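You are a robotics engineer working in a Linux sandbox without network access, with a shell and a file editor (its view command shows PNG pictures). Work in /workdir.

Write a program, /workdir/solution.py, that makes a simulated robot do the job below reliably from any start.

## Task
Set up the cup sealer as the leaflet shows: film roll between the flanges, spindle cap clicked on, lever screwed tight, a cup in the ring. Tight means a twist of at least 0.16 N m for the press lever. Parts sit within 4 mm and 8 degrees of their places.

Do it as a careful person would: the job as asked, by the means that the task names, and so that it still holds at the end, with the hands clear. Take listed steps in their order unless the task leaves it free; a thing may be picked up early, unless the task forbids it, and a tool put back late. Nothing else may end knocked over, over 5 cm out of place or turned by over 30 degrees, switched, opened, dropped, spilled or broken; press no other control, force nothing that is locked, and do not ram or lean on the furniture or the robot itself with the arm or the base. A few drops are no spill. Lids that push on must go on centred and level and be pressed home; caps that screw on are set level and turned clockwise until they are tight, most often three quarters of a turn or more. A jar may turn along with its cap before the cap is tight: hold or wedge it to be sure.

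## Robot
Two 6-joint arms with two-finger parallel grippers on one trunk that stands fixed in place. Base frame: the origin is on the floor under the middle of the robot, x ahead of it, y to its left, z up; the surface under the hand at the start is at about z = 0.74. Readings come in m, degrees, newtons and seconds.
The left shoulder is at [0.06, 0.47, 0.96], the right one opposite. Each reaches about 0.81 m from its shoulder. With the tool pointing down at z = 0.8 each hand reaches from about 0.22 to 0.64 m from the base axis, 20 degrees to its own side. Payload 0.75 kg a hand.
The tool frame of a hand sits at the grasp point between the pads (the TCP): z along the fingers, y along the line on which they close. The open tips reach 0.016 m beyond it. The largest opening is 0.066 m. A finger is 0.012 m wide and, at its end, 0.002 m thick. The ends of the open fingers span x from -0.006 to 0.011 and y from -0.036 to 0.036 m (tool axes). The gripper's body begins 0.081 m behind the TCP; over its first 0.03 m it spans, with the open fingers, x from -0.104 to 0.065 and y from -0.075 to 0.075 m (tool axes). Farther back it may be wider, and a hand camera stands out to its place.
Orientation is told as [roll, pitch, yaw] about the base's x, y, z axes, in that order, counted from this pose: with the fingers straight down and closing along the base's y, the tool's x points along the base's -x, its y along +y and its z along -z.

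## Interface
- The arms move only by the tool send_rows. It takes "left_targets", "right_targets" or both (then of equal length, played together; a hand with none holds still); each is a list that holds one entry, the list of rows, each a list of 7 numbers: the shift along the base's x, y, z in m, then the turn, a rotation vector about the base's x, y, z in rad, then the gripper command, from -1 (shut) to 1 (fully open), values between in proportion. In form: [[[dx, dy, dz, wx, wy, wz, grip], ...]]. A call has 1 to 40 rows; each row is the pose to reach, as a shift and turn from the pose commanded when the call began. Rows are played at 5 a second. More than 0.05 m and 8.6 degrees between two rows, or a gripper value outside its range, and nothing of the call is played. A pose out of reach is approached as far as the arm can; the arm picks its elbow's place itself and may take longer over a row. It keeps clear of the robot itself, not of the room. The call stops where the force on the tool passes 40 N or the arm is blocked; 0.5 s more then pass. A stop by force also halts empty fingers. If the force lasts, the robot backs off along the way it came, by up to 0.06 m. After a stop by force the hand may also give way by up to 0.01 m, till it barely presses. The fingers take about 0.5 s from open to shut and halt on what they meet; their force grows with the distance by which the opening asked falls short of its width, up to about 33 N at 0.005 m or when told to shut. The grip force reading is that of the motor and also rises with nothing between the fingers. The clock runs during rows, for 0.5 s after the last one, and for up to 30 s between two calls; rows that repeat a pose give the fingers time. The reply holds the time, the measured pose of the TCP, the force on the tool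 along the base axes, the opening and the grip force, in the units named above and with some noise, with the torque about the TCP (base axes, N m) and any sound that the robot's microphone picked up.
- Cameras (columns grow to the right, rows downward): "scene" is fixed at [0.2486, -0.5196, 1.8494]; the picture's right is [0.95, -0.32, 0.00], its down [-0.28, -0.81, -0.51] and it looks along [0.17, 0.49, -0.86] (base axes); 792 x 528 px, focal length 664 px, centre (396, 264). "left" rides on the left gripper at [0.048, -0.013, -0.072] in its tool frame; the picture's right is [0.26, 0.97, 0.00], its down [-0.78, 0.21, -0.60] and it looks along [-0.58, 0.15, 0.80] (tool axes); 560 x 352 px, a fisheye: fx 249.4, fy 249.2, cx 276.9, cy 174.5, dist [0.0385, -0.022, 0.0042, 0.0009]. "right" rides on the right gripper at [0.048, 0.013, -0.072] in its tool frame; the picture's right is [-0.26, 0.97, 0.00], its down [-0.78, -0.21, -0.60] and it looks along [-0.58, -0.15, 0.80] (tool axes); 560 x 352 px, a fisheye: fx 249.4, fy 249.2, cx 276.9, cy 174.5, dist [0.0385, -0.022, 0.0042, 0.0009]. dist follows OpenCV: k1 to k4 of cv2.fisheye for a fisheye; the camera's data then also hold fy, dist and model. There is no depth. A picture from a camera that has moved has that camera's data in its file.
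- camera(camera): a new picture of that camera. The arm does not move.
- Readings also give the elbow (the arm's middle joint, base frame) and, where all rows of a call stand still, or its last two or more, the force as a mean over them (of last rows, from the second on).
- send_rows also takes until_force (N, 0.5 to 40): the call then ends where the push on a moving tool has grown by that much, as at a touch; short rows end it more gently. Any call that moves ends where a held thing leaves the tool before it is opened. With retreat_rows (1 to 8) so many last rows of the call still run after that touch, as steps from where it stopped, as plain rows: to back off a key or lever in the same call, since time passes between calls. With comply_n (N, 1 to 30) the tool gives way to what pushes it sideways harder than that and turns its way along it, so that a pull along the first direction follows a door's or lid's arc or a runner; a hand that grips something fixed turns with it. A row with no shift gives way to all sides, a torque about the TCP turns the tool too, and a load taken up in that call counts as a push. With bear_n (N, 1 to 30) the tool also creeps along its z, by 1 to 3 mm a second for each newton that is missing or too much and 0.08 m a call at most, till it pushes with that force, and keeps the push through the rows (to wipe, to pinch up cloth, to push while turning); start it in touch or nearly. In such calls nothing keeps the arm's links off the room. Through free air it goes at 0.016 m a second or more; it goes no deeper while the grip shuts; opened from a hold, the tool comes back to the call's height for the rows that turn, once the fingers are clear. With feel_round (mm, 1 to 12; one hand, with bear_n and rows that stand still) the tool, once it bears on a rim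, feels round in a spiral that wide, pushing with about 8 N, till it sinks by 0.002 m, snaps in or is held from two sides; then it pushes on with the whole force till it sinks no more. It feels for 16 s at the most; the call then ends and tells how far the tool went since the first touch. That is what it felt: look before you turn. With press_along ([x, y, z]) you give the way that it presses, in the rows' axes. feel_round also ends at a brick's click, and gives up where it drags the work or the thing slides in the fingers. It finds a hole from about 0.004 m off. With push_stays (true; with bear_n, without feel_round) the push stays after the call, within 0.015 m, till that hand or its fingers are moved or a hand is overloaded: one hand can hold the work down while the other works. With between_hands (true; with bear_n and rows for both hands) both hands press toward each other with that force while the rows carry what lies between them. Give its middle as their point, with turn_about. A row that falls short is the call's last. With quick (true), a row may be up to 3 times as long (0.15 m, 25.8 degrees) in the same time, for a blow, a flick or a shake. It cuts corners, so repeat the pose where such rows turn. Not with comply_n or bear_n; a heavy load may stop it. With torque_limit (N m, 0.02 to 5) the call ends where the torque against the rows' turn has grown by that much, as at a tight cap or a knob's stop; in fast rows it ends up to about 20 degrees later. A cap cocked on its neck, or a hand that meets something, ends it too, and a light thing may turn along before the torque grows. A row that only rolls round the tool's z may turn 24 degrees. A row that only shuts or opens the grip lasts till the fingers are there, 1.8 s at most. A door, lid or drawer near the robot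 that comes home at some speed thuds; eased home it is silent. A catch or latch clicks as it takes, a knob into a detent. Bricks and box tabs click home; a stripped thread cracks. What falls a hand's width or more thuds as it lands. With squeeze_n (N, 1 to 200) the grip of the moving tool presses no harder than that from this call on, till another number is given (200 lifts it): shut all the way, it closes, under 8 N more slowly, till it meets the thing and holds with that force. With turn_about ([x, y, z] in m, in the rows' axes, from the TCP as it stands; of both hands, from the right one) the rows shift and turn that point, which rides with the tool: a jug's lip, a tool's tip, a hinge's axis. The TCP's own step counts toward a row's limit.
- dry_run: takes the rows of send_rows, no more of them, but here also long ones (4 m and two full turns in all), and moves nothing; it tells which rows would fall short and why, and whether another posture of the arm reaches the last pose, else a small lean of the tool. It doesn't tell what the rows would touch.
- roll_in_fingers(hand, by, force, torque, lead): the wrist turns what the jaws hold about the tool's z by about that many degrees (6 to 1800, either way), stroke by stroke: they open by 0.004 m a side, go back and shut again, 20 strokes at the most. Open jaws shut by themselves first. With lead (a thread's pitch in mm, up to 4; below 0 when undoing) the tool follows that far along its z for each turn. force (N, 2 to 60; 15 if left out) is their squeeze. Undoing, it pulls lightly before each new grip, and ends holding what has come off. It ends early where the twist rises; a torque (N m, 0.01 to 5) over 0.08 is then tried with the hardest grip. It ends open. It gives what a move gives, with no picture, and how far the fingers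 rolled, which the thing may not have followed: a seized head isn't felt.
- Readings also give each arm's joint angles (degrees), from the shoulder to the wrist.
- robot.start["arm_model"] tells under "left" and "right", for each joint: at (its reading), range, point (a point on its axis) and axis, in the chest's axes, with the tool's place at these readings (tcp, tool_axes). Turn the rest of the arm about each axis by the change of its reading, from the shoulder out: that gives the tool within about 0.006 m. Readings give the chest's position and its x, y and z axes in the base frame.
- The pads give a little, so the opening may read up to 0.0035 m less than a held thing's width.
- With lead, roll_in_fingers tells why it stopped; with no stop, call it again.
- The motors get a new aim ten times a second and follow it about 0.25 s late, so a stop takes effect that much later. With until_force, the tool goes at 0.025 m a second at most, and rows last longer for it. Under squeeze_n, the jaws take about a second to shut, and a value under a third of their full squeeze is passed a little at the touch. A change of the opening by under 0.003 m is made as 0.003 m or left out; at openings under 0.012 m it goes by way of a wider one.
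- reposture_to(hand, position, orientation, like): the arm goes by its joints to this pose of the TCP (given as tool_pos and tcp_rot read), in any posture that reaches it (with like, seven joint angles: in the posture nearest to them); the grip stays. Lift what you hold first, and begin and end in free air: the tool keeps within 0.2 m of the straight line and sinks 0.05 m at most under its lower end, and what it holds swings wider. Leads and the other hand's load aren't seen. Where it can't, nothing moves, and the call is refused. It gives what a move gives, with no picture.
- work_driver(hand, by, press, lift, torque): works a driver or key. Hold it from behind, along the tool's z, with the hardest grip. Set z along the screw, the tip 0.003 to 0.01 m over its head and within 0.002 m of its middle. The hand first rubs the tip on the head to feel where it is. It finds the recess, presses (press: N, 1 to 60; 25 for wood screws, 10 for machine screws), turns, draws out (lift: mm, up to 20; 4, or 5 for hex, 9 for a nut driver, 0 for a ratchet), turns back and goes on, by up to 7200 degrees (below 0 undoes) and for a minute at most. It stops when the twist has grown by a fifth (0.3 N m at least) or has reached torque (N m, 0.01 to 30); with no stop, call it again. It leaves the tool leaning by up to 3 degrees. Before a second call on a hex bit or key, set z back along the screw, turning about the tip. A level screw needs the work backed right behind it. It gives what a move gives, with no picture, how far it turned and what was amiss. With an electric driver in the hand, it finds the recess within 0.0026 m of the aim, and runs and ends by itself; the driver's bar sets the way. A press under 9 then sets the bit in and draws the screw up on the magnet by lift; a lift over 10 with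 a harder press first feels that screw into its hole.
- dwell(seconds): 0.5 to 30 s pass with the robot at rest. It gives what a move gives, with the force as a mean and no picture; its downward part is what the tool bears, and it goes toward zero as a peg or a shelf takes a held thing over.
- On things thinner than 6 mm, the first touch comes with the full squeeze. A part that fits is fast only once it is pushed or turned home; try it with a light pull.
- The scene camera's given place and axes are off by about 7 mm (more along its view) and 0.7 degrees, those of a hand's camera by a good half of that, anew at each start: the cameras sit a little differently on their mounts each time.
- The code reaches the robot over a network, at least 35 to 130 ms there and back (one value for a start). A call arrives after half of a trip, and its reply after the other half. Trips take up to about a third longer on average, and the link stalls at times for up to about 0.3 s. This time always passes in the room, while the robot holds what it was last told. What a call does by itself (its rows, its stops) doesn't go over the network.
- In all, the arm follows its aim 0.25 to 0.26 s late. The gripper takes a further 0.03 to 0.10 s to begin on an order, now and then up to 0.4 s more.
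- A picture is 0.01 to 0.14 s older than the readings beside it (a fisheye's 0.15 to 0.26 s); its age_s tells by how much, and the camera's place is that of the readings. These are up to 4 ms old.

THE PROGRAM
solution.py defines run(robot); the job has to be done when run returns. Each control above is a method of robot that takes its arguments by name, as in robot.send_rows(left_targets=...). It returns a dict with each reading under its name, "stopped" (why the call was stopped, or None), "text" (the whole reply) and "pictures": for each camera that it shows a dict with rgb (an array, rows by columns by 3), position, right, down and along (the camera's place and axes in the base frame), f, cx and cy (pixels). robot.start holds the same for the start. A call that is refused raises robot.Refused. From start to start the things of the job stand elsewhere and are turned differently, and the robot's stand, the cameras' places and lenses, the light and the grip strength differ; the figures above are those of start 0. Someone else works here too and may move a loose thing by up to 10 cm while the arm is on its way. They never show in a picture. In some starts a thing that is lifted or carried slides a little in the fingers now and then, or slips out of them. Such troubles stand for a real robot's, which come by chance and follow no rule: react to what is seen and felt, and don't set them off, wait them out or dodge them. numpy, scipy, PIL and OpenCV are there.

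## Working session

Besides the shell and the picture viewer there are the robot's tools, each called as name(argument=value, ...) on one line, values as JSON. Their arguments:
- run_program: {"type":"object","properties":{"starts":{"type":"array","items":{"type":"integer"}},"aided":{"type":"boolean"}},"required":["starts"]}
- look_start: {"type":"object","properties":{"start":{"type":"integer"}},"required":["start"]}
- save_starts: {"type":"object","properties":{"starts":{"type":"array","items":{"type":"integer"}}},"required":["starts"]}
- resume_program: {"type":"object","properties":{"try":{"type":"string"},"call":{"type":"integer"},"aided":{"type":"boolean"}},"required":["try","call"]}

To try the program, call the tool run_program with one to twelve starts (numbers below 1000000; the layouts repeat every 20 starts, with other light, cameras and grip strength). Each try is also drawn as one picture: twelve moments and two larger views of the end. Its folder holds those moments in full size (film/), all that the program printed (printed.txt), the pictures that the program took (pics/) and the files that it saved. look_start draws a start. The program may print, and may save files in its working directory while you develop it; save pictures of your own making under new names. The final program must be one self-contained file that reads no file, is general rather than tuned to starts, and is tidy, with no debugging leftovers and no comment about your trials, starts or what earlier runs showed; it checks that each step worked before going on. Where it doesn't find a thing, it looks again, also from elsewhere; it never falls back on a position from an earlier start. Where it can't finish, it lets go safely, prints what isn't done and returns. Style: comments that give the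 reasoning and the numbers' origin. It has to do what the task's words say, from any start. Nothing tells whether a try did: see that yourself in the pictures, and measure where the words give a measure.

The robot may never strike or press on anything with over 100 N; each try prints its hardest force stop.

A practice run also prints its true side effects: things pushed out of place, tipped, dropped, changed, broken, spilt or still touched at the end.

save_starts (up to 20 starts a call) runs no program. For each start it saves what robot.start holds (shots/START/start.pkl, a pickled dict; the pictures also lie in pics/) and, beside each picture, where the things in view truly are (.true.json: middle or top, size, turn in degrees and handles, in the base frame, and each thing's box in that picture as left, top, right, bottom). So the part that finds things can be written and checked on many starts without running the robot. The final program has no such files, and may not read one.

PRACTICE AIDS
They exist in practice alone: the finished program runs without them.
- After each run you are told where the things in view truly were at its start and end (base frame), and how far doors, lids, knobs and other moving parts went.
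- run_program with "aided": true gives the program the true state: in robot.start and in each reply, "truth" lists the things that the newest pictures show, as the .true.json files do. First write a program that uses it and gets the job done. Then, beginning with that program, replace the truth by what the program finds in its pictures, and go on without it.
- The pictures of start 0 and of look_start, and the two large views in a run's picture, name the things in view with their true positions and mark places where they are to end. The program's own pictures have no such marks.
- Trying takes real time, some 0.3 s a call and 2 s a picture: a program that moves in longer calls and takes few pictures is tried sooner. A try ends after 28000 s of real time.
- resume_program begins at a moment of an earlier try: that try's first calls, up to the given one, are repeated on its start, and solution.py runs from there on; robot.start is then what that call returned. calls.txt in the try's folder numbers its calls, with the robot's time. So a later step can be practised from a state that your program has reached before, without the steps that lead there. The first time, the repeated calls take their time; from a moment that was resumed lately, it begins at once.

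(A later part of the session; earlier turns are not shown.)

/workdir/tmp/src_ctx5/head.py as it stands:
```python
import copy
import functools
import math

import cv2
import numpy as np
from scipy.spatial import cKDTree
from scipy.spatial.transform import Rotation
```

```bash
cd /workdir; cat src/head.py src/h_hand.py src/k_kit.py
```

```text
import copy
import functools
import math

import cv2
import numpy as np
from scipy.sparse.csgraph import dijkstra
from scipy.spatial import cKDTree
from scipy.spatial.transform import Rotation

cv2.setNumThreads(1)  # the pictures are small

# ---------------------------------------------------------------- moving a hand

OPEN = 0.066
STIFFNESS = np.array([135, 50, 230, 40, 60, 20])  # N m per rad: the motors' torque against how far they lag


class Stopped(Trouble):
    """The robot ended a move by itself."""


class Friction:
    """How far each joint's command must lead for the joint to move: a sag, plus a dead band in the way it goes.

    Per joint, a Kalman filter learns (sag, sag per N m of gravity, dead band) from where each move ends."""

    def __init__(self):
        self.x = np.array([[0, 0, 0, 0, 0, 0], [0, -0.13, -0.1, -0.25, -0.13, -0.04],
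                           [0.16, 0.9, 0.42, 0.15, 0.28, 0.2]]).T * DEG
        doubt = np.array([[0.1, 0.3, 0.2, 0.15, 0.15, 0.15], [0.001, 0.04, 0.05, 0.2, 0.2, 0.2],
                          [0.05, 0.15, 0.1, 0.06, 0.08, 0.08]]).T * DEG
        self.P = doubt[:, :, None] ** 2 * np.eye(3)

    def lead(self, moment, way):
        return self.x[:, 0] + self.x[:, 1] * moment + self.x[:, 2] * way

    def doubt(self, angles):
        self.P[:, 0, 0] += np.square(angles)

    def learn(self, moment, way, lead):
        miss = lead - self.lead(moment, way)
        for j in np.flatnonzero(np.abs(way) > 0.99):
            h = np.array([1, moment[j], way[j]])
            # Friction differs by about 0.1 degrees from move to move; a miss far beyond that is more likely a touch.
            total = h @ self.P[j] @ h + (0.1 * DEG) ** 2
            total *= max(1.0, abs(miss[j]) / (3 * math.sqrt(total)))
            gain = self.P[j] @ h / total
            self.x[j] += gain * miss[j]
            self.P[j] -= np.outer(gain, gain) * total


class Hand:
    """One arm. Poses are the true ones of the fingers; postures are true joint angles unless named as read."""

    def __init__(self, robot, side, room, calibration):
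        self.robot, self.side, self.room, self.calibration = robot, side, room, calibration
        self.friction = Friction()
        self.mount, self.wood = MOUNT[side], None
        self.grip = OPEN  # the opening asked for
        self.held, self.width = None, 0.0  # the part in the fingers, and its width there
        self.command = None  # the pose last commanded, to which rows are relative
        self.other = None
        self.note(robot.start)

    # -- readings

    def call(self, control, **arguments):
        reply = getattr(self.robot, control)(**arguments)
        self.other.note(reply)
        self.note(reply)
        return reply

    def note(self, reply):
        side = self.side
        self.reply = reply
        self.opening = reply[side + "_opening"]
        self.force = np.array(reply[side + "_ft_force"], float)
        turn = Rotation.from_euler("xyz", reply[side + "_tcp_rot"], degrees=True).as_matrix() @ DOWN
        self.read = np.radians(reply[side + "_joint angles"])[[0, 1, 3, 4, 5, 6]]
        self._sharpen(pose(turn, reply[side + "_tool_pos"]), 0.05 * DEG, 0.035 * DEG)
        self.announce()

    def announce(self):
        """Tell the room where this arm and its load are."""
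        tool, (shoulder, _, elbow, wrist, _, _), _ = chain(self.side, self.q)
        own = {self.side + " hand": (hand_shape(self.opening), tool),
               self.side + " forearm": (LIMB, frame(wrist - elbow, EY, elbow)),
               self.side + " upper arm": (LIMB, frame(elbow - shoulder, EY, shoulder))}
        if self.held is not None:
            self.held.pose = self.tool @ self.held.in_hand
            own[self.held.name] = (self.held.shape, self.held.pose)
        self.room.things.update(own)
        self.room.own[self.side] = tuple(own)

    def _sharpen(self, T, turn_doubt, joint_doubt):
        """Joint angles come rounded to 0.1 degrees, or 1 mm at the hand; a read pose gives them more finely."""
        F = forward(self.side, self.read)
        weights = 1 / np.array([turn_doubt] * 3 + [0.1 * MM] * 3)
        J = jacobian(self.side, self.read, F[:3, 3]) * weights[:, None]
        miss = np.r_[rot_vector(T[:3, :3] @ F[:3, :3].T), T[:3, 3] - F[:3, 3]] * weights
        self.read = self.read + np.linalg.solve(J.T @ J + np.eye(6) / joint_doubt ** 2, J.T @ miss)

    @property
    def q(self):
        return self.read + self.calibration.errors(self.side, self.read)

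    @property
    def tool(self):
        return self.calibration.tool(self.side, self.read)

    def posture(self, T):
        return inverse(self.side, T @ inv(self.calibration.hand(self.side)))

    def balls(self):
        if self.held is None:
            return hand_balls(self.side, max(self.opening, self.grip))
        own = self.held.shape.balls
        return np.r_[hand_balls(self.side, self.opening), np.c_[apply(self.held.in_hand, own[:, :3]), own[:, 3]]]

    def look(self):
        view = View(self.robot.camera(camera=self.side)["pictures"][self.side])
        self._sharpen(view.given @ inv(MOUNT[self.side]), 0.02 * DEG, 0.1 * DEG)
        return self.study(view)

    def study(self, view):
        """Tell a picture what is in its way, and find its true pose from the sealer in it."""
        view.usable &= ~finger_mask(view, self.mount, self.opening)
        view.blockers = {name: thing for name, thing in self.room.things.items() if not name.startswith(self.side)}
        view.wood, view.read = self.wood, {hand.side: hand.read for hand in (self, self.other)}
        self.calibration.learn(self.side, self.read, self.mount, view)
        view.blockers["sealer"] = self.room.things["sealer"] = (SEALER, self.calibration.sealer())
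        return view

    # -- motion

    def reposture(self, q):
        """Go by the robot's own joint move, which also makes the commanded pose known."""
        T = forward(self.side, q)
        angles = Rotation.from_matrix(T[:3, :3] @ DOWN).as_euler("xyz", degrees=True)
        self.call("reposture_to", hand=self.side, position=T[:3, 3].tolist(), orientation=angles.tolist(),
                  like=np.insert(np.degrees(q), 2, 0).tolist())
        self.command = T

    def send(self, commands, **options):
        """Play commanded postures as rows, with more rows put in where a step is near the limit of 0.05 m or 8.6 degrees."""
        poses, last = [], self.command
        for T in forward_many(self.side, np.array(commands))[0]:
            distance, angle = apart(last, T)
            count = int(max(distance / 0.047, angle / (8 * DEG))) + 1
            poses += [between(last, T, (k + 1) / count) for k in range(count)]
            last = T
        for first in range(0, len(poses), 40):
            batch = poses[first:first + 40]
            rows = [[*(T[:3, 3] - self.command[:3, 3]).tolist(), *rot_vector(T[:3, :3] @ self.command[:3, :3].T).tolist(),
                     min(1.0, self.grip / OPEN * 2 - 1)] for T in batch]
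            self.call("send_rows", **{self.side + "_targets": [rows]}, **options)
            self.command = batch[-1]
            if self.reply["stopped"]:
                self.command = forward(self.side, self.read)
                raise Stopped("the %s arm was stopped: %s" % (self.side, self.reply["stopped"]))

    def strain(self, q, push=(0, 0, 0)):
        """How far the joints give under the held part's weight and under a push with the tool."""
        tool = forward(self.side, q)
        torque = jacobian(self.side, q, tool[:3, 3])[3:].T @ push
        if self.held is not None:
            torque += jacobian(self.side, q, apply(tool @ self.held.in_hand, self.held.centre))[5] * self.held.weight
        return torque / STIFFNESS

    def aim(self, q, way=0.0, push=(0, 0, 0)):
        """The command that takes the joints, going this way, to a read posture."""
        return q + self.friction.lead(moments(self.side, q), way) + self.strain(q, push)

    def follow(self, path, push=None, **options):
        """Follow postures, one a row, leading each joint by its friction; at the end the lead is taken back.

        A push, even one of zero, says that the hand may touch something; it builds up over the first rows."""
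        path = np.array(path) - [self.calibration.errors(self.side, q) for q in path]
        # Under 0.01 degrees a row, a joint's creep inside its dead band keeps up with less than the full lead.
        ways = np.clip(np.diff(np.r_[[self.read if push is None else path[0]], path], axis=0) / (0.01 * DEG), -1, 1)
        force = np.zeros(3) if push is None else np.array(push, float)
        commands = [self.aim(q, way, force * min(1.0, (k + 1) / 4)) for k, (q, way) in enumerate(zip(path, ways))]
        self.friction.doubt(0.02 * DEG + 0.15 * DEG * min(1.0, effort(path[-1] - self.read) / 0.3))
        self.send(commands + [self.aim(path[-1], ways[-1], force)] * 2 + [self.aim(path[-1], 0, force)], **options)
        if push is None:
            self.friction.learn(moments(self.side, path[-1]), ways[-1], commands[-1] - self.strain(path[-1]) - self.read)

    def travel(self, goal, speed=0.16):
        """Go to a posture by a path that keeps clear of everything known."""
        corners = self.room.route(self.side, self.q, goal, self.balls())
        self.follow([a + (b - a) * share for a, b in zip(corners, corners[1:])
                     for share in eased(max(effort(b - a), 0.35 * np.abs(b - a).max()) / speed)])

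    def trace(self, poses, push=None, **options):
        path = self.posture(np.array(poses))
        if slack(path).min() < -6 * DEG:
            raise Trouble("a straight move of the %s hand leaves its reach" % self.side)
        self.follow(path, push, **options)

    def line(self, T, speed=0.06, start=None, push=None, **options):
        """Go to a pose in a straight line, from where the hand is or from start."""
        start = self.tool if start is None else start
        distance, angle = apart(start, T)
        shares = eased(max(distance, 0.15 * angle) / speed)
        self.trace([between(start, T, share) for share in (shares if push is None else np.r_[0, shares])], push, **options)

    def wiggle(self, T, point, way, radius, force):
        """Press a point of the tool frame along a way while it circles about where pose T has it and rocks about the way."""
        side = frame(way, np.roll(way, 1))[:3, :3]
        angles = np.arange(33) * 2 * math.pi / 10
        sizes = radius * np.minimum(1, np.minimum(angles, angles[::-1]) / 3)
        self.trace([shift(size * side @ (math.cos(a), math.sin(a), 0)) @ turned(T, way * 4 * size * math.sin(0.62 * a), apply(T, point))
                    for a, size in zip(angles, sizes)], force * way)

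    def settle(self, T, point=(0, 0, 0), tolerance=1.0 * MM, along=None, tries=6):
        """Bring a point of the tool frame to where pose T has it, by the readings; errors along a given axis count little.

        A joint lands about 0.1 degrees off its aim, so the last millimetre is left to as few joints as will do."""
        goal = apply(T, point)
        weights = np.eye(6) * ([0.03] * 3 + [1] * 3)  # a degree weighs like half a millimetre
        if along is not None:
            weights[3:, 3:] -= 0.8 * np.outer(along, along)
        for attempt in range(tries + 1):
            tool, q = self.tool, self.q
            miss = weights @ np.r_[rot_vector(T[:3, :3] @ tool[:3, :3].T), goal - apply(tool, point)]
            if norm(miss) < tolerance or attempt == tries:
                break
            J = weights @ jacobian(self.side, q, apply(tool, point))
            options = []
            for use in grid(*[(False, True)] * 6)[1:]:
                step = np.zeros(6)
                step[use] = np.linalg.solve(J[:, use].T @ J[:, use] + 1e-5 * np.eye(use.sum()), J[:, use].T @ miss)
                options.append((norm(miss - J @ step) ** 2 + np.square(J[:, use] * 0.09 * DEG).sum(), step))
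            step = min(options, key=lambda option: option[0])[1]
            self.follow([q + step * share for share in eased(effort(step) / 0.03)])
        return norm(miss)

    def set_grip(self, opening, rows=3, **options):
        """Move the fingers only, with the arm's command in the middle of its dead bands, so that it pushes nowhere."""
        self.grip = opening
        self.send([self.aim(self.read)] * rows, **options)


def eased(seconds):
    """The shares of a move, one for each row of 0.2 s, starting and ending gently."""
    count = max(1, math.ceil(seconds / 0.2))
    speeds = np.minimum(np.minimum(np.arange(count + min(count - 1, 2)), np.arange(count + min(count - 1, 2))[::-1]) + 1, 3)
    return np.cumsum(speeds) / speeds.sum()


def viewpoints(hand, target, ways, distances, costs=0.0):
    """Postures from which the hand's camera looks at a point, which then shows just beyond the open fingertips.

    The best come first: by the cost given for each way, by how near they look from and by how far the arm must go."""
    rolls = twists(np.outer(np.arange(0, 360, 15) * DEG, (0, 0, 1, 0, 0, 0)))
    centring = pose(rot(swing(unit((0, -0.15, 1)), EZ))) @ inv(hand.mount)
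    eyes = np.array([[frame(way, np.array([0.3, 1, 0.1]), target - unit(way) * d) for d in distances] for way in ways])
    Q = hand.posture(eyes[:, :, None] @ rolls @ centring)
    costs = (np.reshape(costs, (-1, 1, 1)) + 2 * np.array(distances)[:, None] + 0.5 * effort(Q - hand.q) + 0.1 * np.abs(Q[..., 3]))
    reached = slack(Q) > 3 * DEG
    Q = Q[reached][np.argsort(costs[reached])[:600]]
    return Q[hand.room.gaps(hand.side, Q, hand_balls(hand.side, OPEN)) > 0.03] if len(Q) else Q


# ---------------------------------------------------------------- how each part is held and where it belongs

STAND_OFF, LIFT, RUN_UP = 0.06, 0.06, 0.025  # back from a grip, up from the table, and before a seat's mouth


class Grips:
    """Tool poses in a part's frame that all meet the same width. Each option is (the point between the pads that
    lies `reach` short of the fingertips, the way the fingers point, the line on which they close, reach, cost)."""

    def __init__(self, width, opening, options):
        self.width, self.opening = width * MM, opening * MM
        self.poses = np.array([frame(along, side * np.array(across, float), np.array(point) * MM) @ shift((0, 0, reach * MM - TIP))
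                               for point, along, across, reach, _ in options for side in (-1, 1)])
        self.costs = np.repeat([option[-1] for option in options], 2)


def leaning(way, toward, degrees):
    return math.cos(degrees * DEG) * np.array(way) + math.sin(degrees * DEG) * np.array(toward)


def across_axis(width, opening, heights, leans, reaches):
    """Grips across a round part's axis. heights and reaches map to their costs; a lean is toward the part's z."""
    return Grips(width, opening, [((0, 0, z), leaning(-EX, EZ, lean), EY, reach, heights[z] + reaches[reach] + 0.001 * abs(lean))
                                  for z in heights for lean in leans for reach in reaches])


class Seat:
    """A part's place in the sealer's frame and the way it goes in. Distances count back from the place: at `mouth`
    the part meets what takes it, and from `safe` on it stays there when let go. `nose` is the point of the part
    that goes in first. The run-up is reached from `aside`. `others` are (place, worth) that will do as well.
    A screw is safe only after a clockwise `turn`."""

    def __init__(self, place, way, mouth, safe=0.0, nose=(0, 0, 0), aside=(0, 0, 0), others=(), turn=0):
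        self.place, self.way, self.mouth, self.safe, self.turn = place, np.array(way, float), mouth * MM, safe * MM, turn
        self.nose, self.aside = np.array(nose) * MM, np.array(aside) * MM
        self.places, self.worths = zip((place, 2.0), *others)

    def short_by(self, distance, variant=0):
        return shift(-self.way * distance) @ self.places[variant]

    def approach(self, variant):
        """The places through which the part goes until it is safe."""
        run = [self.short_by(d, variant) for d in np.linspace(self.mouth + RUN_UP, self.safe, 4)]
        turns = [run[-1] @ pose(rot_z(-a * DEG)) for a in range(20, self.turn + 1, 20)]
        return np.array([shift(self.aside) @ run[0]] * bool(self.aside.any()) + run + turns)


def on_spindle(y, nose, outward=False, safe=None, slant=0):
    """A seat on the spindle for a part whose origin comes to y and whose leading face lies `nose` beyond that."""
    place = frame(-EY if outward else EY, EZ, np.array([SPINDLE_X, y, SPINDLE_Z]) * MM)
    mouth = y + nose - SPINDLE_TIP
    others = [(turned(place, EZ * slant * DEG, apply(place, EZ * nose * MM)), 0.8)] if slant else []
    return Seat(place, EY, mouth, 0 if safe is None else mouth - safe, (0, 0, nose), others=others)


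def in_forks(fork, either_way, aside):
    place = frame(EY, EZ, np.array([fork[0], 0, fork[1] + 3.7]) * MM)
    return Seat(place, -EZ, 15, aside=aside, others=[(place @ pose(rot_y(math.pi)), 2.0)] * either_way)


def upright(x, z):
    return shift(np.array([x, 0, z]) * MM)


def make_parts():
    """The parts in the leaflet's order. The first way of lying is the one on its rest, the others are those after a fall."""
    def flange(name, seat):
        part = Part(name, FLANGE, {"orange": np.r_[round_about(34, 2, 16), round_about(15, 13, 6)]},
                    [lying(47.7, -2), standing(), standing(20, True)], rest=(44, 120, 26))
        return part.goes(seat, 0.4, Grips(4, 26, [((r, 0, 2), leaning(-EX, EY, lean), EZ, 10, 0.015 * (r - 31))
                                                  for r in (31, 34, 37, 40) for lean in range(-75, 76, 15)]),
                         across_axis(37, 54, {14: 0}, range(-70, -19, 10), {5: 0.1, 8: 0}))

    def rod(width):
        return across_axis(width, width + 14, {0: 0, -25: 0.1, 25: 0.1, -58: 0.35, 58: 0.35}, range(-45, 46, 15),
                           {3: 0.4, 5: 0.2, 9: 0})

    roll = Part("film roll", ROLL, {"film": np.r_[on_axis(-58, 58) + (0, 16, 0), on_axis(-58, 58) - (0, 16, 0)],
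                                    "teal": on_axis(-15, 25, 4)}, [lying(36), lying(28.5)], rest=(100, 56, 12))
    cap = Part("cap", CAP, {"black": np.r_[round_about(10, 6, 6), round_about(10, 20, 6)]}, [lying(28), lying(19)], rest=(40, 44, 12))
    roller = Part("roller", ROLLER, {"grey": on_axis(-85, 85, 16)}, [lying(26), lying(8)], rest=(90, 34, 20), glints=True)
    winder = Part("winder", WINDER, {"blue": np.r_[on_axis(-72, 72, 12), round_about(8, -100, 6)]}, [lying(26), lying(11, -2.3)],
                  rest=(90, 34, 20))
    pan = Part("pan", PAN, {"grey": np.r_[grid((-38, -13, 13, 38), (-42, -14, 14, 42), [5]), grid([-51], (-16, 0, 16), [31])]},
               [standing()], is_round=False)
    ring = Part("ring", RING, {"grey": round_about(50.5, 20, 24)}, [standing()])
    cup = Part("cup", CUP, {"grey": np.r_[round_about(46, 104, 16), on_axis(5, 95, 5), round_about(25, 50, 8)]}, [standing()])
    lever = Part("lever", LEVER, {"red": on_axis(135, 192, 6), "grey": on_axis(52, 120, 6)}, [lying(7, 3), standing(4)], glints=True)
    cap.buttons, cap.spread = np.zeros((1, 3)), 0.0
    pan.buttons, pan.spread = grid([-52.5], (-19, 0, 19), [23.5]) * MM, OPEN
    # The pan is set down between the rails as far in as the tray lets the hand go; at 160 mm it barely stands on the base.
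    pan.entry = Seat(upright(-130, 12.5), -EZ, 5.3, aside=(-20, 0, 15),
                     others=[(upright(-140, 12.5), 1.5), (upright(-150, 12.5), 0.9), (upright(-159, 12.5), 0.5)])
    return [
        flange("inner flange", on_spindle(SPINDLE_ROOT - 20, 20, safe=23, slant=6)),
        roll.goes(on_spindle(SPINDLE_ROOT - 85, 65, safe=90), 1.5,
                  across_axis(57.5, 66, {0: 0, -15: 0.1, 15: 0.1, -30: 0.25, 30: 0.25}, range(-50, 51, 10), {14: 0})),
        flange("outer flange", on_spindle(SPINDLE_ROOT - 150, 0, True, safe=24)),
        cap.goes(on_spindle(SPINDLE_ROOT - 196.4, 26.4), 0.2, across_axis(37, 56, {12: 0}, range(10, 71, 10), {7: 0.1, 11: 0})),
        roller.goes(in_forks(LOW_FORK, True, (-30, 0, 10)), 1.0, rod(15)),
        winder.goes(in_forks(TOP_FORK, False, (0, 0, 0)), 0.5, rod(16)),
        pan.goes(Seat(upright(RAIL_BACK - 47, 12.5), EX, 95, 55), 0.7,
                 Grips(49, 66, [((-51, 0, 26), leaning(-EZ, EX, lean), EY, 6, 0) for lean in range(-40, 61, 5)])),
        ring.goes(Seat(upright(HOLE_X, TRAY_TOP - 8), -EZ, 8), 0.6,
                  Grips(11, 30, [((50.5, 0, 17), leaning(-EZ, EY, lean), EX, 5, 0.003 * abs(lean)) for lean in range(-45, 46, 15)])),
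        cup.goes(Seat(upright(HOLE_X, TRAY_TOP + 12 - 102), -EZ, 102, 12), 0.1,
                 Grips(4, 24, [((46, 0, 102), leaning(-EZ, EY, lean), EX, 7, 0.003 * abs(lean)) for lean in range(-45, 46, 15)])),
        lever.goes(Seat(upright(BOSS_X, BOSS_TOP - 12), -EZ, 12, 10, turn=40), 1.2,
                   across_axis(29.4, 50, {142: 0, 160: 0.1, 180: 0.2}, range(-60, 1, 10), {7: 0.15, 11: 0}),
                   across_axis(13.2, 30, {85: 0, 108: 0}, range(-60, 1, 10), {5: 0.2, 8: 0.05}))]


def make_block():
    return Part("block", BLOCK, {"brown": grid((-27, -9, 9, 27), (-27, -9, 9, 27), [48])}, [standing()], is_round=False)
```

```bash
cd /workdir; cat src/l_plan.py src/f_room.py src/d_arm.py
```

```text
# ---------------------------------------------------------------- choosing a grip

# What each joint should have to spare. A nearly straight elbow or wrist makes the hand's place unsteady.
SPARE = np.array([10, 10, 22, 10, 14, 10]) * DEG


def comfort(hand, runs, opening, ignore=()):
    """How well an arm manages runs of tool poses: 1 with enough to spare at every joint and 10 mm all round
    (4 mm for the fingers), below 0 not at all."""
    Q = hand.posture(runs)
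    rating = np.minimum((np.minimum(Q - LOWEST, HIGHEST - Q) / SPARE).min((-1, -2)), 2.0)
    rating[np.abs(np.diff(Q, axis=-2)).max((-1, -2), initial=0) > 60 * DEG] = -1
    balls = hand_balls(hand.side, opening)
    balls[:FINGER_BALLS, 3] -= 6 * MM
    ignore = (*ignore, *(name for name in hand.room.things if name.startswith(tuple(SENSE))))  # the other arm will make way
    for k in range(Q.shape[-2]):
        good = rating > 0
        if good.any():
            rating[good] = np.minimum(rating[good], hand.room.gaps(hand.side, Q[good][:, k], balls, ignore) / 0.01)
    return rating


def merit(*comforts, cost=0.0):
    """Chiefly the least of some comforts, up to 1; far below 0 where one of them is nil."""
    least = functools.reduce(np.minimum, comforts)
    return np.where(least > 0, np.minimum(least, 1) + 0.05 * sum(comforts) - cost, -9)


def best_index(ratings):
    return np.unravel_index(ratings.argmax(), ratings.shape)


def backed(tools):
    """Runs that lead to these tool poses along the fingers."""
    return tools[..., None, :, :] @ shifts(np.outer((0, 0.3, 0.6, 1), (0, 0, -STAND_OFF)))


def spun(part, poses):
    """The poses at every turn about a round part's axis, along a new first dimension."""
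    angles = np.arange(0, 360, 10) * DEG if part.is_round else [0.0]
    return twists(np.outer(angles, (0, 0, 1, 0, 0, 0)))[:, None] @ poses


def rate_picking(hand, part, grips):
    tools = part.pose @ spun(part, grips.poses)
    lifted = shifts(np.outer((0.5, 1), EZ * LIFT)) @ tools[..., None, :, :]
    return np.minimum(comfort(hand, backed(tools), grips.opening), comfort(hand, lifted, grips.width, (part.name,)))


def rate_moving(hand, part, places, in_part, width):
    """For tool poses in the part's frame: the comfort of taking the part through some places and leaving it at the last."""
    runs = places @ in_part[..., None, :, :]
    return np.minimum(comfort(hand, runs, width, (part.name,)), comfort(hand, backed(runs[..., -1, :, :]), width + 0.008, (part.name,)))


def rate_placing(hand, part, seat, in_part, width):
    """The comfort of putting the part safely in a seat, for each of the seat's variants along a new first dimension."""
    return np.array([np.minimum(rate_moving(hand, part, hand.calibration.sealer() @ seat.approach(variant), in_part, width), worth)
                     for variant, worth in enumerate(seat.worths)])


def choose_grip(hands, part, seat):
    """The merit, the hand, the family of grips and the tool pose in the part's frame that best serve both picking and placing."""
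    options = [(-9, None, None, None)]
    for hand in hands:
        for grips in part.grips:
            picking = rate_picking(hand, part, grips)
            usable = np.flatnonzero(picking.max(0) > 0)
            if len(usable):
                in_part, picking = spun(part, grips.poses[usable]), picking[:, usable]
                placing = rate_placing(hand, part, seat, in_part, grips.width).max((0, 1))
                ratings = merit(picking.max(0), placing, cost=grips.costs[usable])
                k = ratings.argmax()
                options.append((ratings[k], hand, grips, in_part[picking[:, k].argmax(), k]))
    return max(options, key=lambda option: option[0])


def choose_slide(hands, part, short):
    """For a part that is `short` of its seat: how near to it the best new grip brings it, the hand, the family
    of grips and the tool pose in the part's frame."""
    options = [(-9, None, None, None, None)]
    for hand in hands:
        for grips in part.grips:
            in_part = spun(part, grips.poses)
            costs = np.broadcast_to(grips.costs, in_part.shape[:2])
            taking = comfort(hand, backed(part.pose @ in_part), grips.opening)
            in_part, costs, taking = in_part[taking > 0], costs[taking > 0], taking[taking > 0]
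            for end in np.arange(0, max(short - 0.012, MM), 0.012) if len(taking) else []:
                places = np.array([hand.calibration.sealer() @ part.seat.short_by(d) for d in np.linspace(short, end, 4)])
                moving = rate_moving(hand, part, places @ spin_of(part, inv(places[0]) @ part.pose), in_part, grips.width)
                ratings = merit(taking, moving, cost=0.3 * costs + 0.3 * (end > 0) + 0.6 * end / short)
                options.append((ratings.max(), end, hand, grips, in_part[ratings.argmax()]))
    return max(options, key=lambda option: option[0])


class Poke:
    """A push with a fingertip that brings a part, `short` of its seat, nearer to it. Under the tray the hand's lean
    has to change on the way, so the best start is bred from random ones and then followed as far as it goes."""

    STEP, GAP = 0.008, 0.005

    def __init__(self, hand, part, short):
        self.hand, self.part, self.lots = hand, part, np.random.default_rng(2)
        self.way = hand.calibration.sealer()[:3, :3] @ part.seat.way
        turns = twists(np.c_[Rotation.random(9000, random_state=2).as_rotvec(), np.zeros((9000, 3))])
        turns = turns[(turns[:, 2, 2] < 0.1) & (turns[:, :3, 2] @ self.way > 0)]
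        buttons = apply(part.pose, part.buttons)[self.lots.integers(len(part.buttons), size=len(turns))]
        tips = np.outer(self.lots.choice((-0.5, 0.5), len(turns)), (0, part.spread, 0)) + (3.5 * MM, 0, TIP - 2 * MM)
        for scatter in np.array([8, 4, 2, 1.5]) * DEG:
            tools, costs = self._touching(turns, buttons, tips)
            runs = np.concatenate([self._along(tools, [min(short, self.STEP)]), backed(shift(-self.GAP * self.way) @ tools)], axis=1)
            ratings = np.minimum(comfort(hand, runs, part.spread, (part.name,)), 1.2) - costs
            best = np.repeat(np.argsort(-ratings)[:40], 12)
            self.rating, self.path = ratings[best[0]], [tools[best[0]]]
            turn, button, tip = turns[best[0]], buttons[best[0]], tips[best[0]]
            turns, buttons, tips = self._scattered(turns[best], scatter), buttons[best], tips[best]
        self.end = short
        for gone in np.linspace(0, short, math.ceil(short / self.STEP) + 1)[1:]:
            turns = self._scattered(np.tile(turn, (120, 1, 1)), 3 * DEG)
            tools, costs = self._touching(turns, button[None], tip[None])
            tools = self._along(tools, [gone])
            ratings = np.minimum(comfort(hand, tools, part.spread, (part.name,)), 1.2) - costs - 0.01 * (np.arange(120) > 0)
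            if ratings.max() < min(0.4, self.rating - 0.1):
                break
            turn, self.end, self.rating = turns[ratings.argmax()], short - gone, min(self.rating, ratings.max())
            self.path.append(tools[ratings.argmax(), 0])
        self.merit = self.rating - 0.3 * (self.end > 0) - self.end / short if self.rating > 0 and self.end < short else -9

    def _scattered(self, turns, scatter):
        """The turns, all but the first a little changed."""
        changes = self.lots.normal(0, scatter, (len(turns), 6)) * (1, 1, 1, 0, 0, 0)
        changes[0] = 0
        return twists(changes) @ turns

    def _along(self, tools, distances):
        return shifts(np.outer(distances, self.way)) @ tools[:, None]

    def _touching(self, turns, buttons, tips):
        """The tool poses at which the fingers just touch the part, and their costs: a straight push is best,
        and it has to be the tip that touches."""
        tools, left = shifts(buttons - 0.02 * self.way) @ turns @ shifts(-tips), np.full(len(turns), 0.02)
        balls = hand_balls(self.hand.side, self.part.spread)[:FINGER_BALLS]
        for _ in range(3):
            local = inv(self.part.pose) @ tools
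            centres = balls[:, :3] @ local[:, :3, :3].transpose(0, 2, 1) + local[:, None, :3, 3]
            gaps = (self.part.shape.distance(centres.reshape(-1, 3)).reshape(len(tools), -1) - balls[:, 3]).min(1)
            tools[:, :3, 3] += np.outer(gaps, self.way)
            left -= gaps
        return tools, 0.15 * (1 - turns[:, :3, 2] @ self.way) + 100 * np.maximum(left - 0.012, 0)


def spin_of(part, T):
    """The turn about a round part's axis that comes nearest to T."""
    return pose(rot_z(math.atan2(T[1, 0] - T[0, 1], T[0, 0] + T[1, 1]) * part.is_round))


# ---------------------------------------------------------------- keeping clear

class Trouble(Exception):
    """A step that went wrong; the message says how."""


class NoPath(Trouble):
    """A posture that can't be reached without touching something."""


class Room:
    """What is known to stand where, and paths that keep clear of it."""

    def __init__(self):
        self.things = {"furniture": (FURNITURE, np.eye(4))}
        self.floor = TABLE  # nothing may go below this height
        self.own = {side: () for side in SENSE}  # the names of each arm's own links and load

    def gaps(self, side, Q, balls, ignore=()):
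        """For each posture, the least distance between the things and the forearm or the balls that ride on the tool."""
        T, elbows = forward_many(side, np.atleast_2d(Q))
        wrists = T[:, :3, 3] - HAND * T[:, :3, 2]
        forearm = elbows[:, None] + (wrists - elbows)[:, None] * np.linspace(0.25, 0.85, 5)[:, None]
        centres = np.concatenate([balls[:, :3] @ T[:, :3, :3].transpose(0, 2, 1) + T[:, None, :3, 3], forearm], axis=1)
        radii = np.r_[balls[:, 3], [0.04] * 5]
        return (self.distance(centres.reshape(-1, 3), (*ignore, *self.own[side])).reshape(len(T), -1) - radii).min(1)

    def distance(self, points, ignore=(), floor=None):
        """The distance of points from the things and the floor, as far as it is under 0.08 m."""
        nearest = np.minimum(points[:, 2] - (self.floor if floor is None else floor), 0.08)
        for name, (shape, T) in self.things.items():
            if name not in ignore:
                local = apply(inv(T), points)
                k = np.flatnonzero(np.maximum(shape.bounds[0] - local, local - shape.bounds[1]).max(1) < nearest.clip(0))
                if len(k):
                    nearest[k] = np.minimum(nearest[k], shape.distance(local[k]))
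        return nearest

    def hidden(self, eye, points, ignore=()):
        hidden = np.zeros(len(points), bool)
        for name, (shape, T) in self.things.items():
            if name not in ignore:
                hidden |= shape.hides(apply(inv(T), eye), apply(inv(T), points))
        return hidden

    def route(self, side, start, goal, balls, margin=0.025):
        """Postures from start to goal, joined by straight lines in joint space that keep the margin.

        Near an end that is itself closer to something, the path only has to draw away from it."""
        ends = np.array([start, goal])
        end_gaps, end_tools = self.gaps(side, ends, balls), forward_many(side, ends)[0]

        def clear(Q):
            away = np.linalg.norm(forward_many(side, Q)[0][:, None, :3, 3] - end_tools[:, :3, 3], axis=2)
            return self.gaps(side, Q, balls) > np.minimum(margin, (end_gaps - 0.002 + 0.15 * away).min(1))

        @functools.cache
        def free(i, j):
            return clear(np.linspace(nodes[i], nodes[j], int(effort(nodes[i] - nodes[j]) / 0.015) + 3)).all()

        nodes = ends
        if free(0, 1):
            return ends
        # Stops drawn by lot: about the straight way but higher, and a short step from either end.
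        lots = np.random.default_rng(1)
        vias = (start + (goal - start) * lots.uniform(-0.2, 1.2, (400, 1)).clip(0, 1)
                + lots.normal((0, -0.5, 0, 0, 0, 0), 1, (400, 6)) * lots.uniform(0.05, 0.5, (400, 1)))
        steps = inverse(side, shifts(lots.normal((0, 0, 0.04), 0.05, (40, 3)))[:, None] @ end_tools).reshape(-1, 6)
        vias = np.r_[vias, steps][slack(np.r_[vias, steps]) > -3 * DEG]
        nodes = np.r_[ends, vias[clear(vias)]]
        # Short lines are likelier to be free, so they are tried first; corners are cut afterwards.
        lengths = effort(nodes[:, None] - nodes) ** 1.5 + 0.01
        for _ in range(150):
            distances, before = dijkstra(lengths, indices=1, return_predecessors=True)
            if np.isinf(distances[0]):
                break
            path = [0]
            while path[-1] != 1:
                path.append(before[path[-1]])
            blocked = [(i, j) for i, j in zip(path, path[1:]) if not free(i, j)]
            for i, j in blocked:
                lengths[i, j] = lengths[j, i] = 0
            if not blocked:
                corners = [0]
                while corners[-1] != 1:
                    corners.append(next(j for j in path[::-1] if free(corners[-1], j)))
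                return nodes[corners]
        raise NoPath("no free path for the %s arm" % side)


def effort(change):
    """Roughly how far, in m, the hand travels for a change of posture."""
    return np.linalg.norm(change * (0.6, 0.6, 0.45, 0.2, 0.25, 0.15), axis=-1)


# ---------------------------------------------------------------- arm kinematics

# Link lengths and joint ranges as robot.start["arm_model"] gives them.
SHOULDER = {"left": np.array([0.06, 0.47, 0.96]), "right": np.array([0.06, -0.47, 0.96])}
SENSE = {"left": -1.0, "right": 1.0}  # the left arm's three rolling joints count the other way
UPPER_ARM, FOREARM, HAND = np.array([0.0595, 0.0, 0.3]), 0.3, 0.1998
RANGES = np.array([[-175, 175], [-104, 70], [2, 178], [-175, 175], [-105, 126], [-175, 175]]) * DEG
# The hand cameras on their nominal mounts, in the tool frame.
MOUNT = {side: frame((-0.577, -0.152 * s, 0.8024), np.array([-0.7756, -0.2052 * s, -0.597]),
                     (0.0483, 0.0127 * s, -0.0724)) for side, s in SENSE.items()}


def chain(side, q):
    """The tool pose, and a point on and the direction of each joint's axis."""
    s = SENSE[side]
    R1 = rot_z(s * q[0])
    elbow = SHOULDER[side] + R1 @ rot_y(q[1]) @ UPPER_ARM
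    R3 = R1 @ rot_y(q[1] + q[2])
    wrist = elbow + FOREARM * R3[:, 2]
    R4 = R3 @ rot_z(s * q[3])
    R6 = R4 @ rot_y(q[4]) @ rot_z(s * q[5])
    return (pose(R6, wrist + HAND * R6[:, 2]),
            np.array([SHOULDER[side], SHOULDER[side], elbow, wrist, wrist, wrist]),
            np.array([s * EZ, R1[:, 1], R1[:, 1], s * R3[:, 2], R4[:, 1], s * R6[:, 2]]))


def forward(side, q):
    return chain(side, q)[0]


def inverse(side, T):
    """The joint angles for tool poses, elbow up and wrist bent forward. Out of reach, the elbow comes out straight."""
    s = SENSE[side]
    x, y, z = np.moveaxis(T[..., :3, 3] - HAND * T[..., :3, 2] - SHOULDER[side], -1, 0)
    upper, lean = norm(UPPER_ARM), math.atan2(UPPER_ARM[0], UPPER_ARM[2])
    cos = np.clip((x * x + y * y + z * z - upper ** 2 - FOREARM ** 2) / (2 * upper * FOREARM), -1, 1)
    bend, waist = np.arccos(cos), np.arctan2(y, x)
    shoulder = np.arctan2(np.hypot(x, y), z) - lean - np.arctan2(FOREARM * np.sin(bend), upper + FOREARM * cos)
    forearm = Rotation.from_euler("ZY", np.c_[np.ravel(waist), np.ravel(shoulder + bend + lean)])
    M = forearm.inv().as_matrix().reshape(T[..., :3, :3].shape) @ T[..., :3, :3]
    return np.stack([s * waist, shoulder, bend + lean, s * np.arctan2(M[..., 1, 2], M[..., 0, 2]),
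                     np.arccos(np.clip(M[..., 2, 2], -1, 1)), s * np.arctan2(M[..., 2, 1], -M[..., 2, 0])], axis=-1)


def forward_many(side, Q):
    """Tool poses and elbows for many postures."""
    s = SENSE[side]
    upper = Rotation.from_euler("ZY", np.c_[s * Q[:, 0], Q[:, 1]])
    fore = upper * Rotation.from_euler("Y", Q[:, 2:3])
    T = np.tile(np.eye(4), (len(Q), 1, 1))
    T[:, :3, :3] = (fore * Rotation.from_euler("ZYZ", Q[:, 3:] * (s, 1, s))).as_matrix()
    elbows = SHOULDER[side] + upper.apply(UPPER_ARM)
    T[:, :3, 3] = elbows + fore.apply((0, 0, FOREARM)) + HAND * T[:, :3, 2]
    return T, elbows


def jacobian(side, q, point):
    """The tool's turn and the shift of a point that rides on it, for each joint's turn."""
    _, points, axes = chain(side, q)
    return np.c_[axes, np.cross(axes, point - points)].T


def moments(side, q):
    """Gravity's moment about each joint in N m. Upper arm, forearm and hand of such an arm weigh about 0.8 kg each."""
    T, points, axes = chain(side, q)
    centres = np.array([0.3 * points[1] + 0.7 * points[2], 0.4 * points[2] + 0.6 * points[3], apply(T, (-0.02, 0, -0.1))])
    borne = np.array([centres[k:].sum(0) - len(centres[k:]) * p for k, p in zip((0, 0, 1, 2, 2, 2), points)])
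    return (np.cross(borne, (0, 0, -0.8 * 9.81)) * axes).sum(1)


# The postures in use: inside the ranges by more than the readings err, the elbow never quite straight and
# the wrist never straight, as there the robot's choice of joints for a pose can't be foreseen.
LOWEST = np.array([-100, -95, 24, -165, 16, -168]) * DEG
HIGHEST = np.array([100, 66, 168, 165, 120, 168]) * DEG


def slack(Q):
    """How far postures are inside those bounds."""
    return np.minimum(Q - LOWEST, HIGHEST - Q).min(-1)
```

```bash
cd /workdir; cat src/e_models.py src/a_geom.py
```

```text
# ---------------------------------------------------------------- the things, measured in pictures (mm)

TABLE = 0.74

# The sealer's frame: origin on the table under the middle of its base, x to its back, y to its left.
SPINDLE_X, SPINDLE_Z, SPINDLE_TIP, SPINDLE_ROOT, SPINDLE_R = 129.8, 312.6, -107.4, 79.2, 11.7
HOLE_X, TRAY_TOP = -112.9, 135.0
BOSS_X, BOSS_TOP = 43.5, 265.1
LOW_FORK, TOP_FORK = (-40.0, 157.4), (-4.4, 265.0)  # x and z of the floor of the slot
RAIL_FRONT, RAIL_BACK = -159.6, -62.4


def sealer_shape():
    s = Shape(4.0).box((-174, 174), (-109.5, 109.5), (0, 12.5), "base")
    front, back, inner, outer, top, face, brow = -29.6, 162.8, 79.2, 84.3, 241.7, -14.3, 189.0
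    s.box((face, back), (-outer, outer), (brow, top), edges=False)
    s.box((66, back), (-outer, outer), (12.5, top), edges=False)
    s.line((face, -inner, brow), (face, inner, brow), (face, inner, top), (face, -inner, top), (face, -inner, brow),
           tag="body").line((back, -outer, top), (back, outer, top), tag="body")
    for side in (-1, 1):
        ys = (side * inner, side * outer)
        s.circle((-160, side * 97.4, 13.5), 3.8, tag="base").circle((160, side * 97.4, 13.5), 3.8, tag="base")
        s.box((front, back), ys, (12.5, top), edges=False)
        s.line(*[(x, ys[1], z) for x, z in ((front, 12.5), (back, 12.5), (back, top), (front, top), (front, 12.5))],
               tag="body")
        s.line(*[(x, ys[0], z) for x, z in ((66, 12.5), (front, 12.5), (front, top), (face, top))], tag="body")
        s.box((-104.2, front), ys, (119.9, TRAY_TOP), "guide")
        for (x, floor), foot in ((LOW_FORK, TRAY_TOP), (TOP_FORK, top)):
            s.box((x - 10.2, x + 10.2), ys, (foot, floor), "fork")
            for prong in (-1, 1):
                s.box((x + prong * 4.8, x + prong * 10.2), ys, (floor, floor + 15.2), "fork")
        s.box((RAIL_FRONT, RAIL_BACK), (side * 52.2, side * 55.2), (12.5, 17.8), "rail")
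    s.box((RAIL_BACK, RAIL_BACK + 3), (-55.2, 55.2), (12.5, 17.8), "rail")
    s.box((101.2, 159.1), (inner, outer), (top, 341.3), "plate")
    s.tube((SPINDLE_TIP, SPINDLE_ROOT), SPINDLE_R, at=(SPINDLE_X, SPINDLE_Z), axis=1, tag="spindle")
    s.tube((top, BOSS_TOP), 13.5, at=(BOSS_X, 0), tag="boss").circle((BOSS_X, 0, BOSS_TOP), 5.3, tag="socket")
    s.box((-178.4, -24.6), (-78.8, 78.8), (128, TRAY_TOP), "tray", bore=(HOLE_X, 0, 51))
    return s.circle((HOLE_X, 0, TRAY_TOP), 51, tag="hole").circle((HOLE_X, 0, 128), 51, tag="hole")


SEALER = sealer_shape()

# The parts. Round ones have their axis along z; upright ones have their origin in the middle of their foot.
FLANGE = Shape(2.0).tube((0, 4), 44.2, 13.2).tube((4, 20), 18.5, 13.2, rims=(1,)).circle((0, 0, 4), 18.5)
ROLL = Shape(2.5).tube((-65, 65), 28.8, 13)
CAP = Shape(1.5).tube((0, 26.4), 18.4).circle((0, 0, 26.4), 12.2, tag="mouth")
ROLLER = Shape(2.0).tube((-77, 77), 7.2).tube((-91, 91), 3.4)
WINDER = Shape(2.0).tube((-77, 77), 7.9).tube((-91, 91), 3.7).tube((-108.5, -90.5), 14.6)
RING = Shape(2.5).tube((8, 20), 56, 45, rims=(1,)).circle((0, 0, 8), 56).tube((0, 8), 49.5, 45, rims=(0,))
LEVER = (Shape(2.0).tube((0, 12), 4.6, rims=(0,), tag="stud").tube((12, 126), 6.6, rims=(0,))
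         .tube((126, 132), (10, 14.7), rims=(0,)).tube((132, 194), 14.7, rims=()).tube((194, 200), (14.7, 10), rims=(1,)))
BLOCK = Shape(2.5).box((-35, 35), (-35, 35), (0, 50), bore=(0, 0, 8)).circle((0, 0, 50), 8)


def cup_shape():
    s = Shape(2.5, clear=True).tube((0, 102), (28.3, 45), rims=(0,), solid=False).ring((0, 2), 28.3)
    for low in range(0, 102, 17):
        outer = 28.3 + (45 - 28.3) * (low + 17) / 102
        s.ring((low, low + 17), outer, outer - 3.5)
    return s.ring((102, 104.5), 48, 44).circle((0, 0, 104), 48).circle((0, 0, 104.5), 44)


def pan_shape():
    s = Shape(2.5).box((-46, 46), (-49.5, 49.5), (0, 1.5), edges=False).box((-52.5, -50), (-24.5, 24.5), (0.5, 31.7), "tab")
    for side in (-1, 1):
        s.box((side * 46, side * 44), (-49.5, 49.5), (0, 15), edges=False)
        s.box((-46, 46), (side * 49.5, side * 47.5), (0, 15), edges=False)
        for x, y, z in ((46, 49.2, 15), (43.4, 46.5, 1.8), (46, 49.2, 0)):  # rim, floor and foot, short of the round corners
            s.line((side * x, 4 - y, z), (side * x, y - 4, z)).line((4 - x, side * y, z), (x - 4, side * y, z))
    return s


CUP, PAN = cup_shape(), pan_shape()


# The leaflet is an A3 sheet that leans back by 30 degrees; its frame's z runs up the sheet from the middle of its foot.
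LEAFLET = Shape(8.0).box((0, 0.5), (-211, 211), (0, 298))
LEAFLET_LEAN = pose(rot_y(30 * DEG))

# The table and the robot's platform with the two arms' feet, in the base frame.
FURNITURE = (Shape().box((190, 1500), (-1500, 1500), (600, TABLE / MM), edges=False)
             .box((-250, 180), (-595, 595), (790, 838), edges=False))
for _y in (-470, 470):
    FURNITURE.tube((838, 865), 105, at=(60, _y), rims=()).tube((865, 1010), 65, at=(60, _y), rims=())


TIP = 0.016  # the fingertips reach this far beyond the TCP
FINGER_BALLS = 28  # so many of the hand's balls, the first ones, are those of the fingers


def hand_balls(side, opening):
    """Balls (x, y, z, radius) that enclose the hand. All but those of the fingers include 4 mm to spare."""
    finger = np.array([(1, 1, 13, 2.5), (6, 1, 13, 2.5), (-2, 3.5, 5, 3.5), (8, 3.5, 5, 3.5), (-5, 6, -5, 4.7),
                       (9.5, 6, -5, 4.7), (-7.5, 9.5, -17, 7), (10.5, 9.5, -17, 7), (-10, 13.5, -33, 11),
                       (12, 13.5, -33, 11), (-12, 14.5, -50, 13), (18, 14.5, -50, 13), (-12, 14.5, -68, 13),
                       (14, 14.5, -68, 13)]) + (0, opening * 500, 0, 0)
    rail = [(x, y, -90, 18) for x in (-10, 6) for y in range(-63, 64, 21)]
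    motor = [(0, -12, -117, 30), (0, 12, -117, 30), (0, 0, -150, 36), (0, 0, -200, 46)]
    cameras = [(-82, -6, -112, 29), (-82, 6, -112, 29), (-48, 0, -120, 29),
               (52, 13 * SENSE[side], -80, 18), (40, 13 * SENSE[side], -97, 18)]
    return np.r_[finger, finger * (1, -1, 1, 1), rail, motor, cameras] * MM


def hand_shape(opening):
    """The hand as boxes: what it hides from the other hand's camera, and what the other arm has to keep clear of."""
    s, pad = Shape(), opening * 500
    for xs, ys, zs in (((-7, 12), (0, 6), (0, 16)), ((-14, 16), (0, 15), (-20, 0)), ((-25, 30), (2, 25), (-81, -20))):
        for side in (-1, 1):
            s.box(xs, side * (pad + np.array(ys)), zs, edges=False)
    return (s.box((-24, 20), (-77, 77), (-104, -76), edges=False).box((-107, 0), (-31, 31), (-140, -85), edges=False)
            .box((0, 66), (-28, 28), (-112, -66), edges=False).ring((-245, -100), 42))


LIMB = Shape().ring((-30, 300), 40)  # a forearm or an upper arm


def finger_shape(opening):
    """The three straight edges by which each open finger stands out in its own hand's picture."""
    s = Shape(2.0)
    for side in (-1, 1):
        s.line(*[(x, side * (y + opening * 500), z) for x, y, z in
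                 ((16.9, 20.0, -27.1), (8.5, 0.3, 16.0), (-1.3, -0.2, 14.7), (-22.5, 5.6, -45.1))])
    return s


# Two convex bodies that enclose a finger (x, distance from the pad, z): its point and its root.
FINGER_BODIES = (
    ((8.5, 0, 16), (-1.5, -0.3, 15), (8.5, 1.5, 16), (-1.5, 1.5, 15), (22, 3, -36), (19, 24, -35), (-25, 6, -52),
     (-25, 24, -52)),
    tuple((x, y, z) for x, z in ((19, -33), (28, -38), (30.5, -45), (28, -52), (25, -80), (-25, -80), (-25, -52))
          for y in (4.5, 24.5)))


def finger_mask(view, mount, opening):
    mask = np.zeros(view.usable.shape, np.uint8)
    share = np.linspace(0, 1, 7)[:, None, None, None]
    for side in (-1, 1):
        for body in FINGER_BODIES:
            corners = (np.array(body) + (0, opening * 500, 0)) * (1, side, 1) * MM
            points = apply(inv(mount), (corners[:, None] * share + corners[None] * (1 - share)).reshape(-1, 3))
            pixels = view.project(points[points[:, 2] > 0])
            cv2.fillConvexPoly(mask, cv2.convexHull(np.rint(pixels).astype(np.int32)), 1)
    return cv2.dilate(mask, np.ones((7, 7), np.uint8)) > 0


# ---------------------------------------------------------------- geometry

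EX, EY, EZ = np.eye(3)
DOWN = np.diag([-1.0, 1.0, -1.0])  # tool axes at roll = pitch = yaw = 0
MM = 0.001
DEG = math.pi / 180


def unit(v):
    v = np.asarray(v, float)
    return v / max(np.linalg.norm(v), 1e-12)


def norm(v):
    return float(np.linalg.norm(v))


def wrap(angle):
    return (angle + math.pi) % (2 * math.pi) - math.pi


def rot(vector):
    return cv2.Rodrigues(np.asarray(vector, float))[0]


def rot_vector(R):
    return Rotation.from_matrix(R).as_rotvec()


def rot_x(a):
    c, s = math.cos(a), math.sin(a)
    return np.array([[1, 0, 0], [0, c, -s], [0, s, c]])


def rot_y(a):
    c, s = math.cos(a), math.sin(a)
    return np.array([[c, 0, s], [0, 1, 0], [-s, 0, c]])


def rot_z(a):
    c, s = math.cos(a), math.sin(a)
    return np.array([[c, -s, 0], [s, c, 0], [0, 0, 1]])


def pose(R=None, p=(0, 0, 0)):
    T = np.eye(4)
    if R is not None:
        T[:3, :3] = R
    T[:3, 3] = p
    return T


def shift(p):
    return pose(None, p)


def twist(d):
    """The small motion with rotation vector d[:3] and shift d[3:]."""
    return pose(rot(d[:3]), d[3:6])


def untwist(T):
    return np.r_[rot_vector(T[:3, :3]), T[:3, 3]]


def inv(T):
    return pose(T[:3, :3].T, -T[:3, :3].T @ T[:3, 3])


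def apply(T, points):
    return np.asarray(points, float) @ T[:3, :3].T + T[:3, 3]


def frame(z, y, p=(0, 0, 0)):
    """The pose at p with this z axis and a y axis as near to y as can be."""
    z = unit(z)
    y = unit(y - z * np.dot(z, y))
    return pose(np.c_[np.cross(y, z), y, z], p)


def turned(T, vector, centre):
    """T turned by a rotation vector about a point."""
    R = rot(vector)
    return pose(R, centre - R @ centre) @ T


def swing(a, b):
    """The shortest rotation vector that takes direction a to direction b."""
    c = np.cross(a, b)
    return unit(c) * math.atan2(norm(c), np.dot(a, b))


def between(A, B, share):
    w = rot_vector(B[:3, :3] @ A[:3, :3].T)
    return pose(rot(w * share) @ A[:3, :3], A[:3, 3] + (B[:3, 3] - A[:3, 3]) * share)


def apart(A, B):
    """Distance and angle between two poses."""
    cos = (np.sum(A[:3, :3] * B[:3, :3]) - 1) / 2
    return norm(A[:3, 3] - B[:3, 3]), math.acos(min(1.0, max(-1.0, cos)))
```

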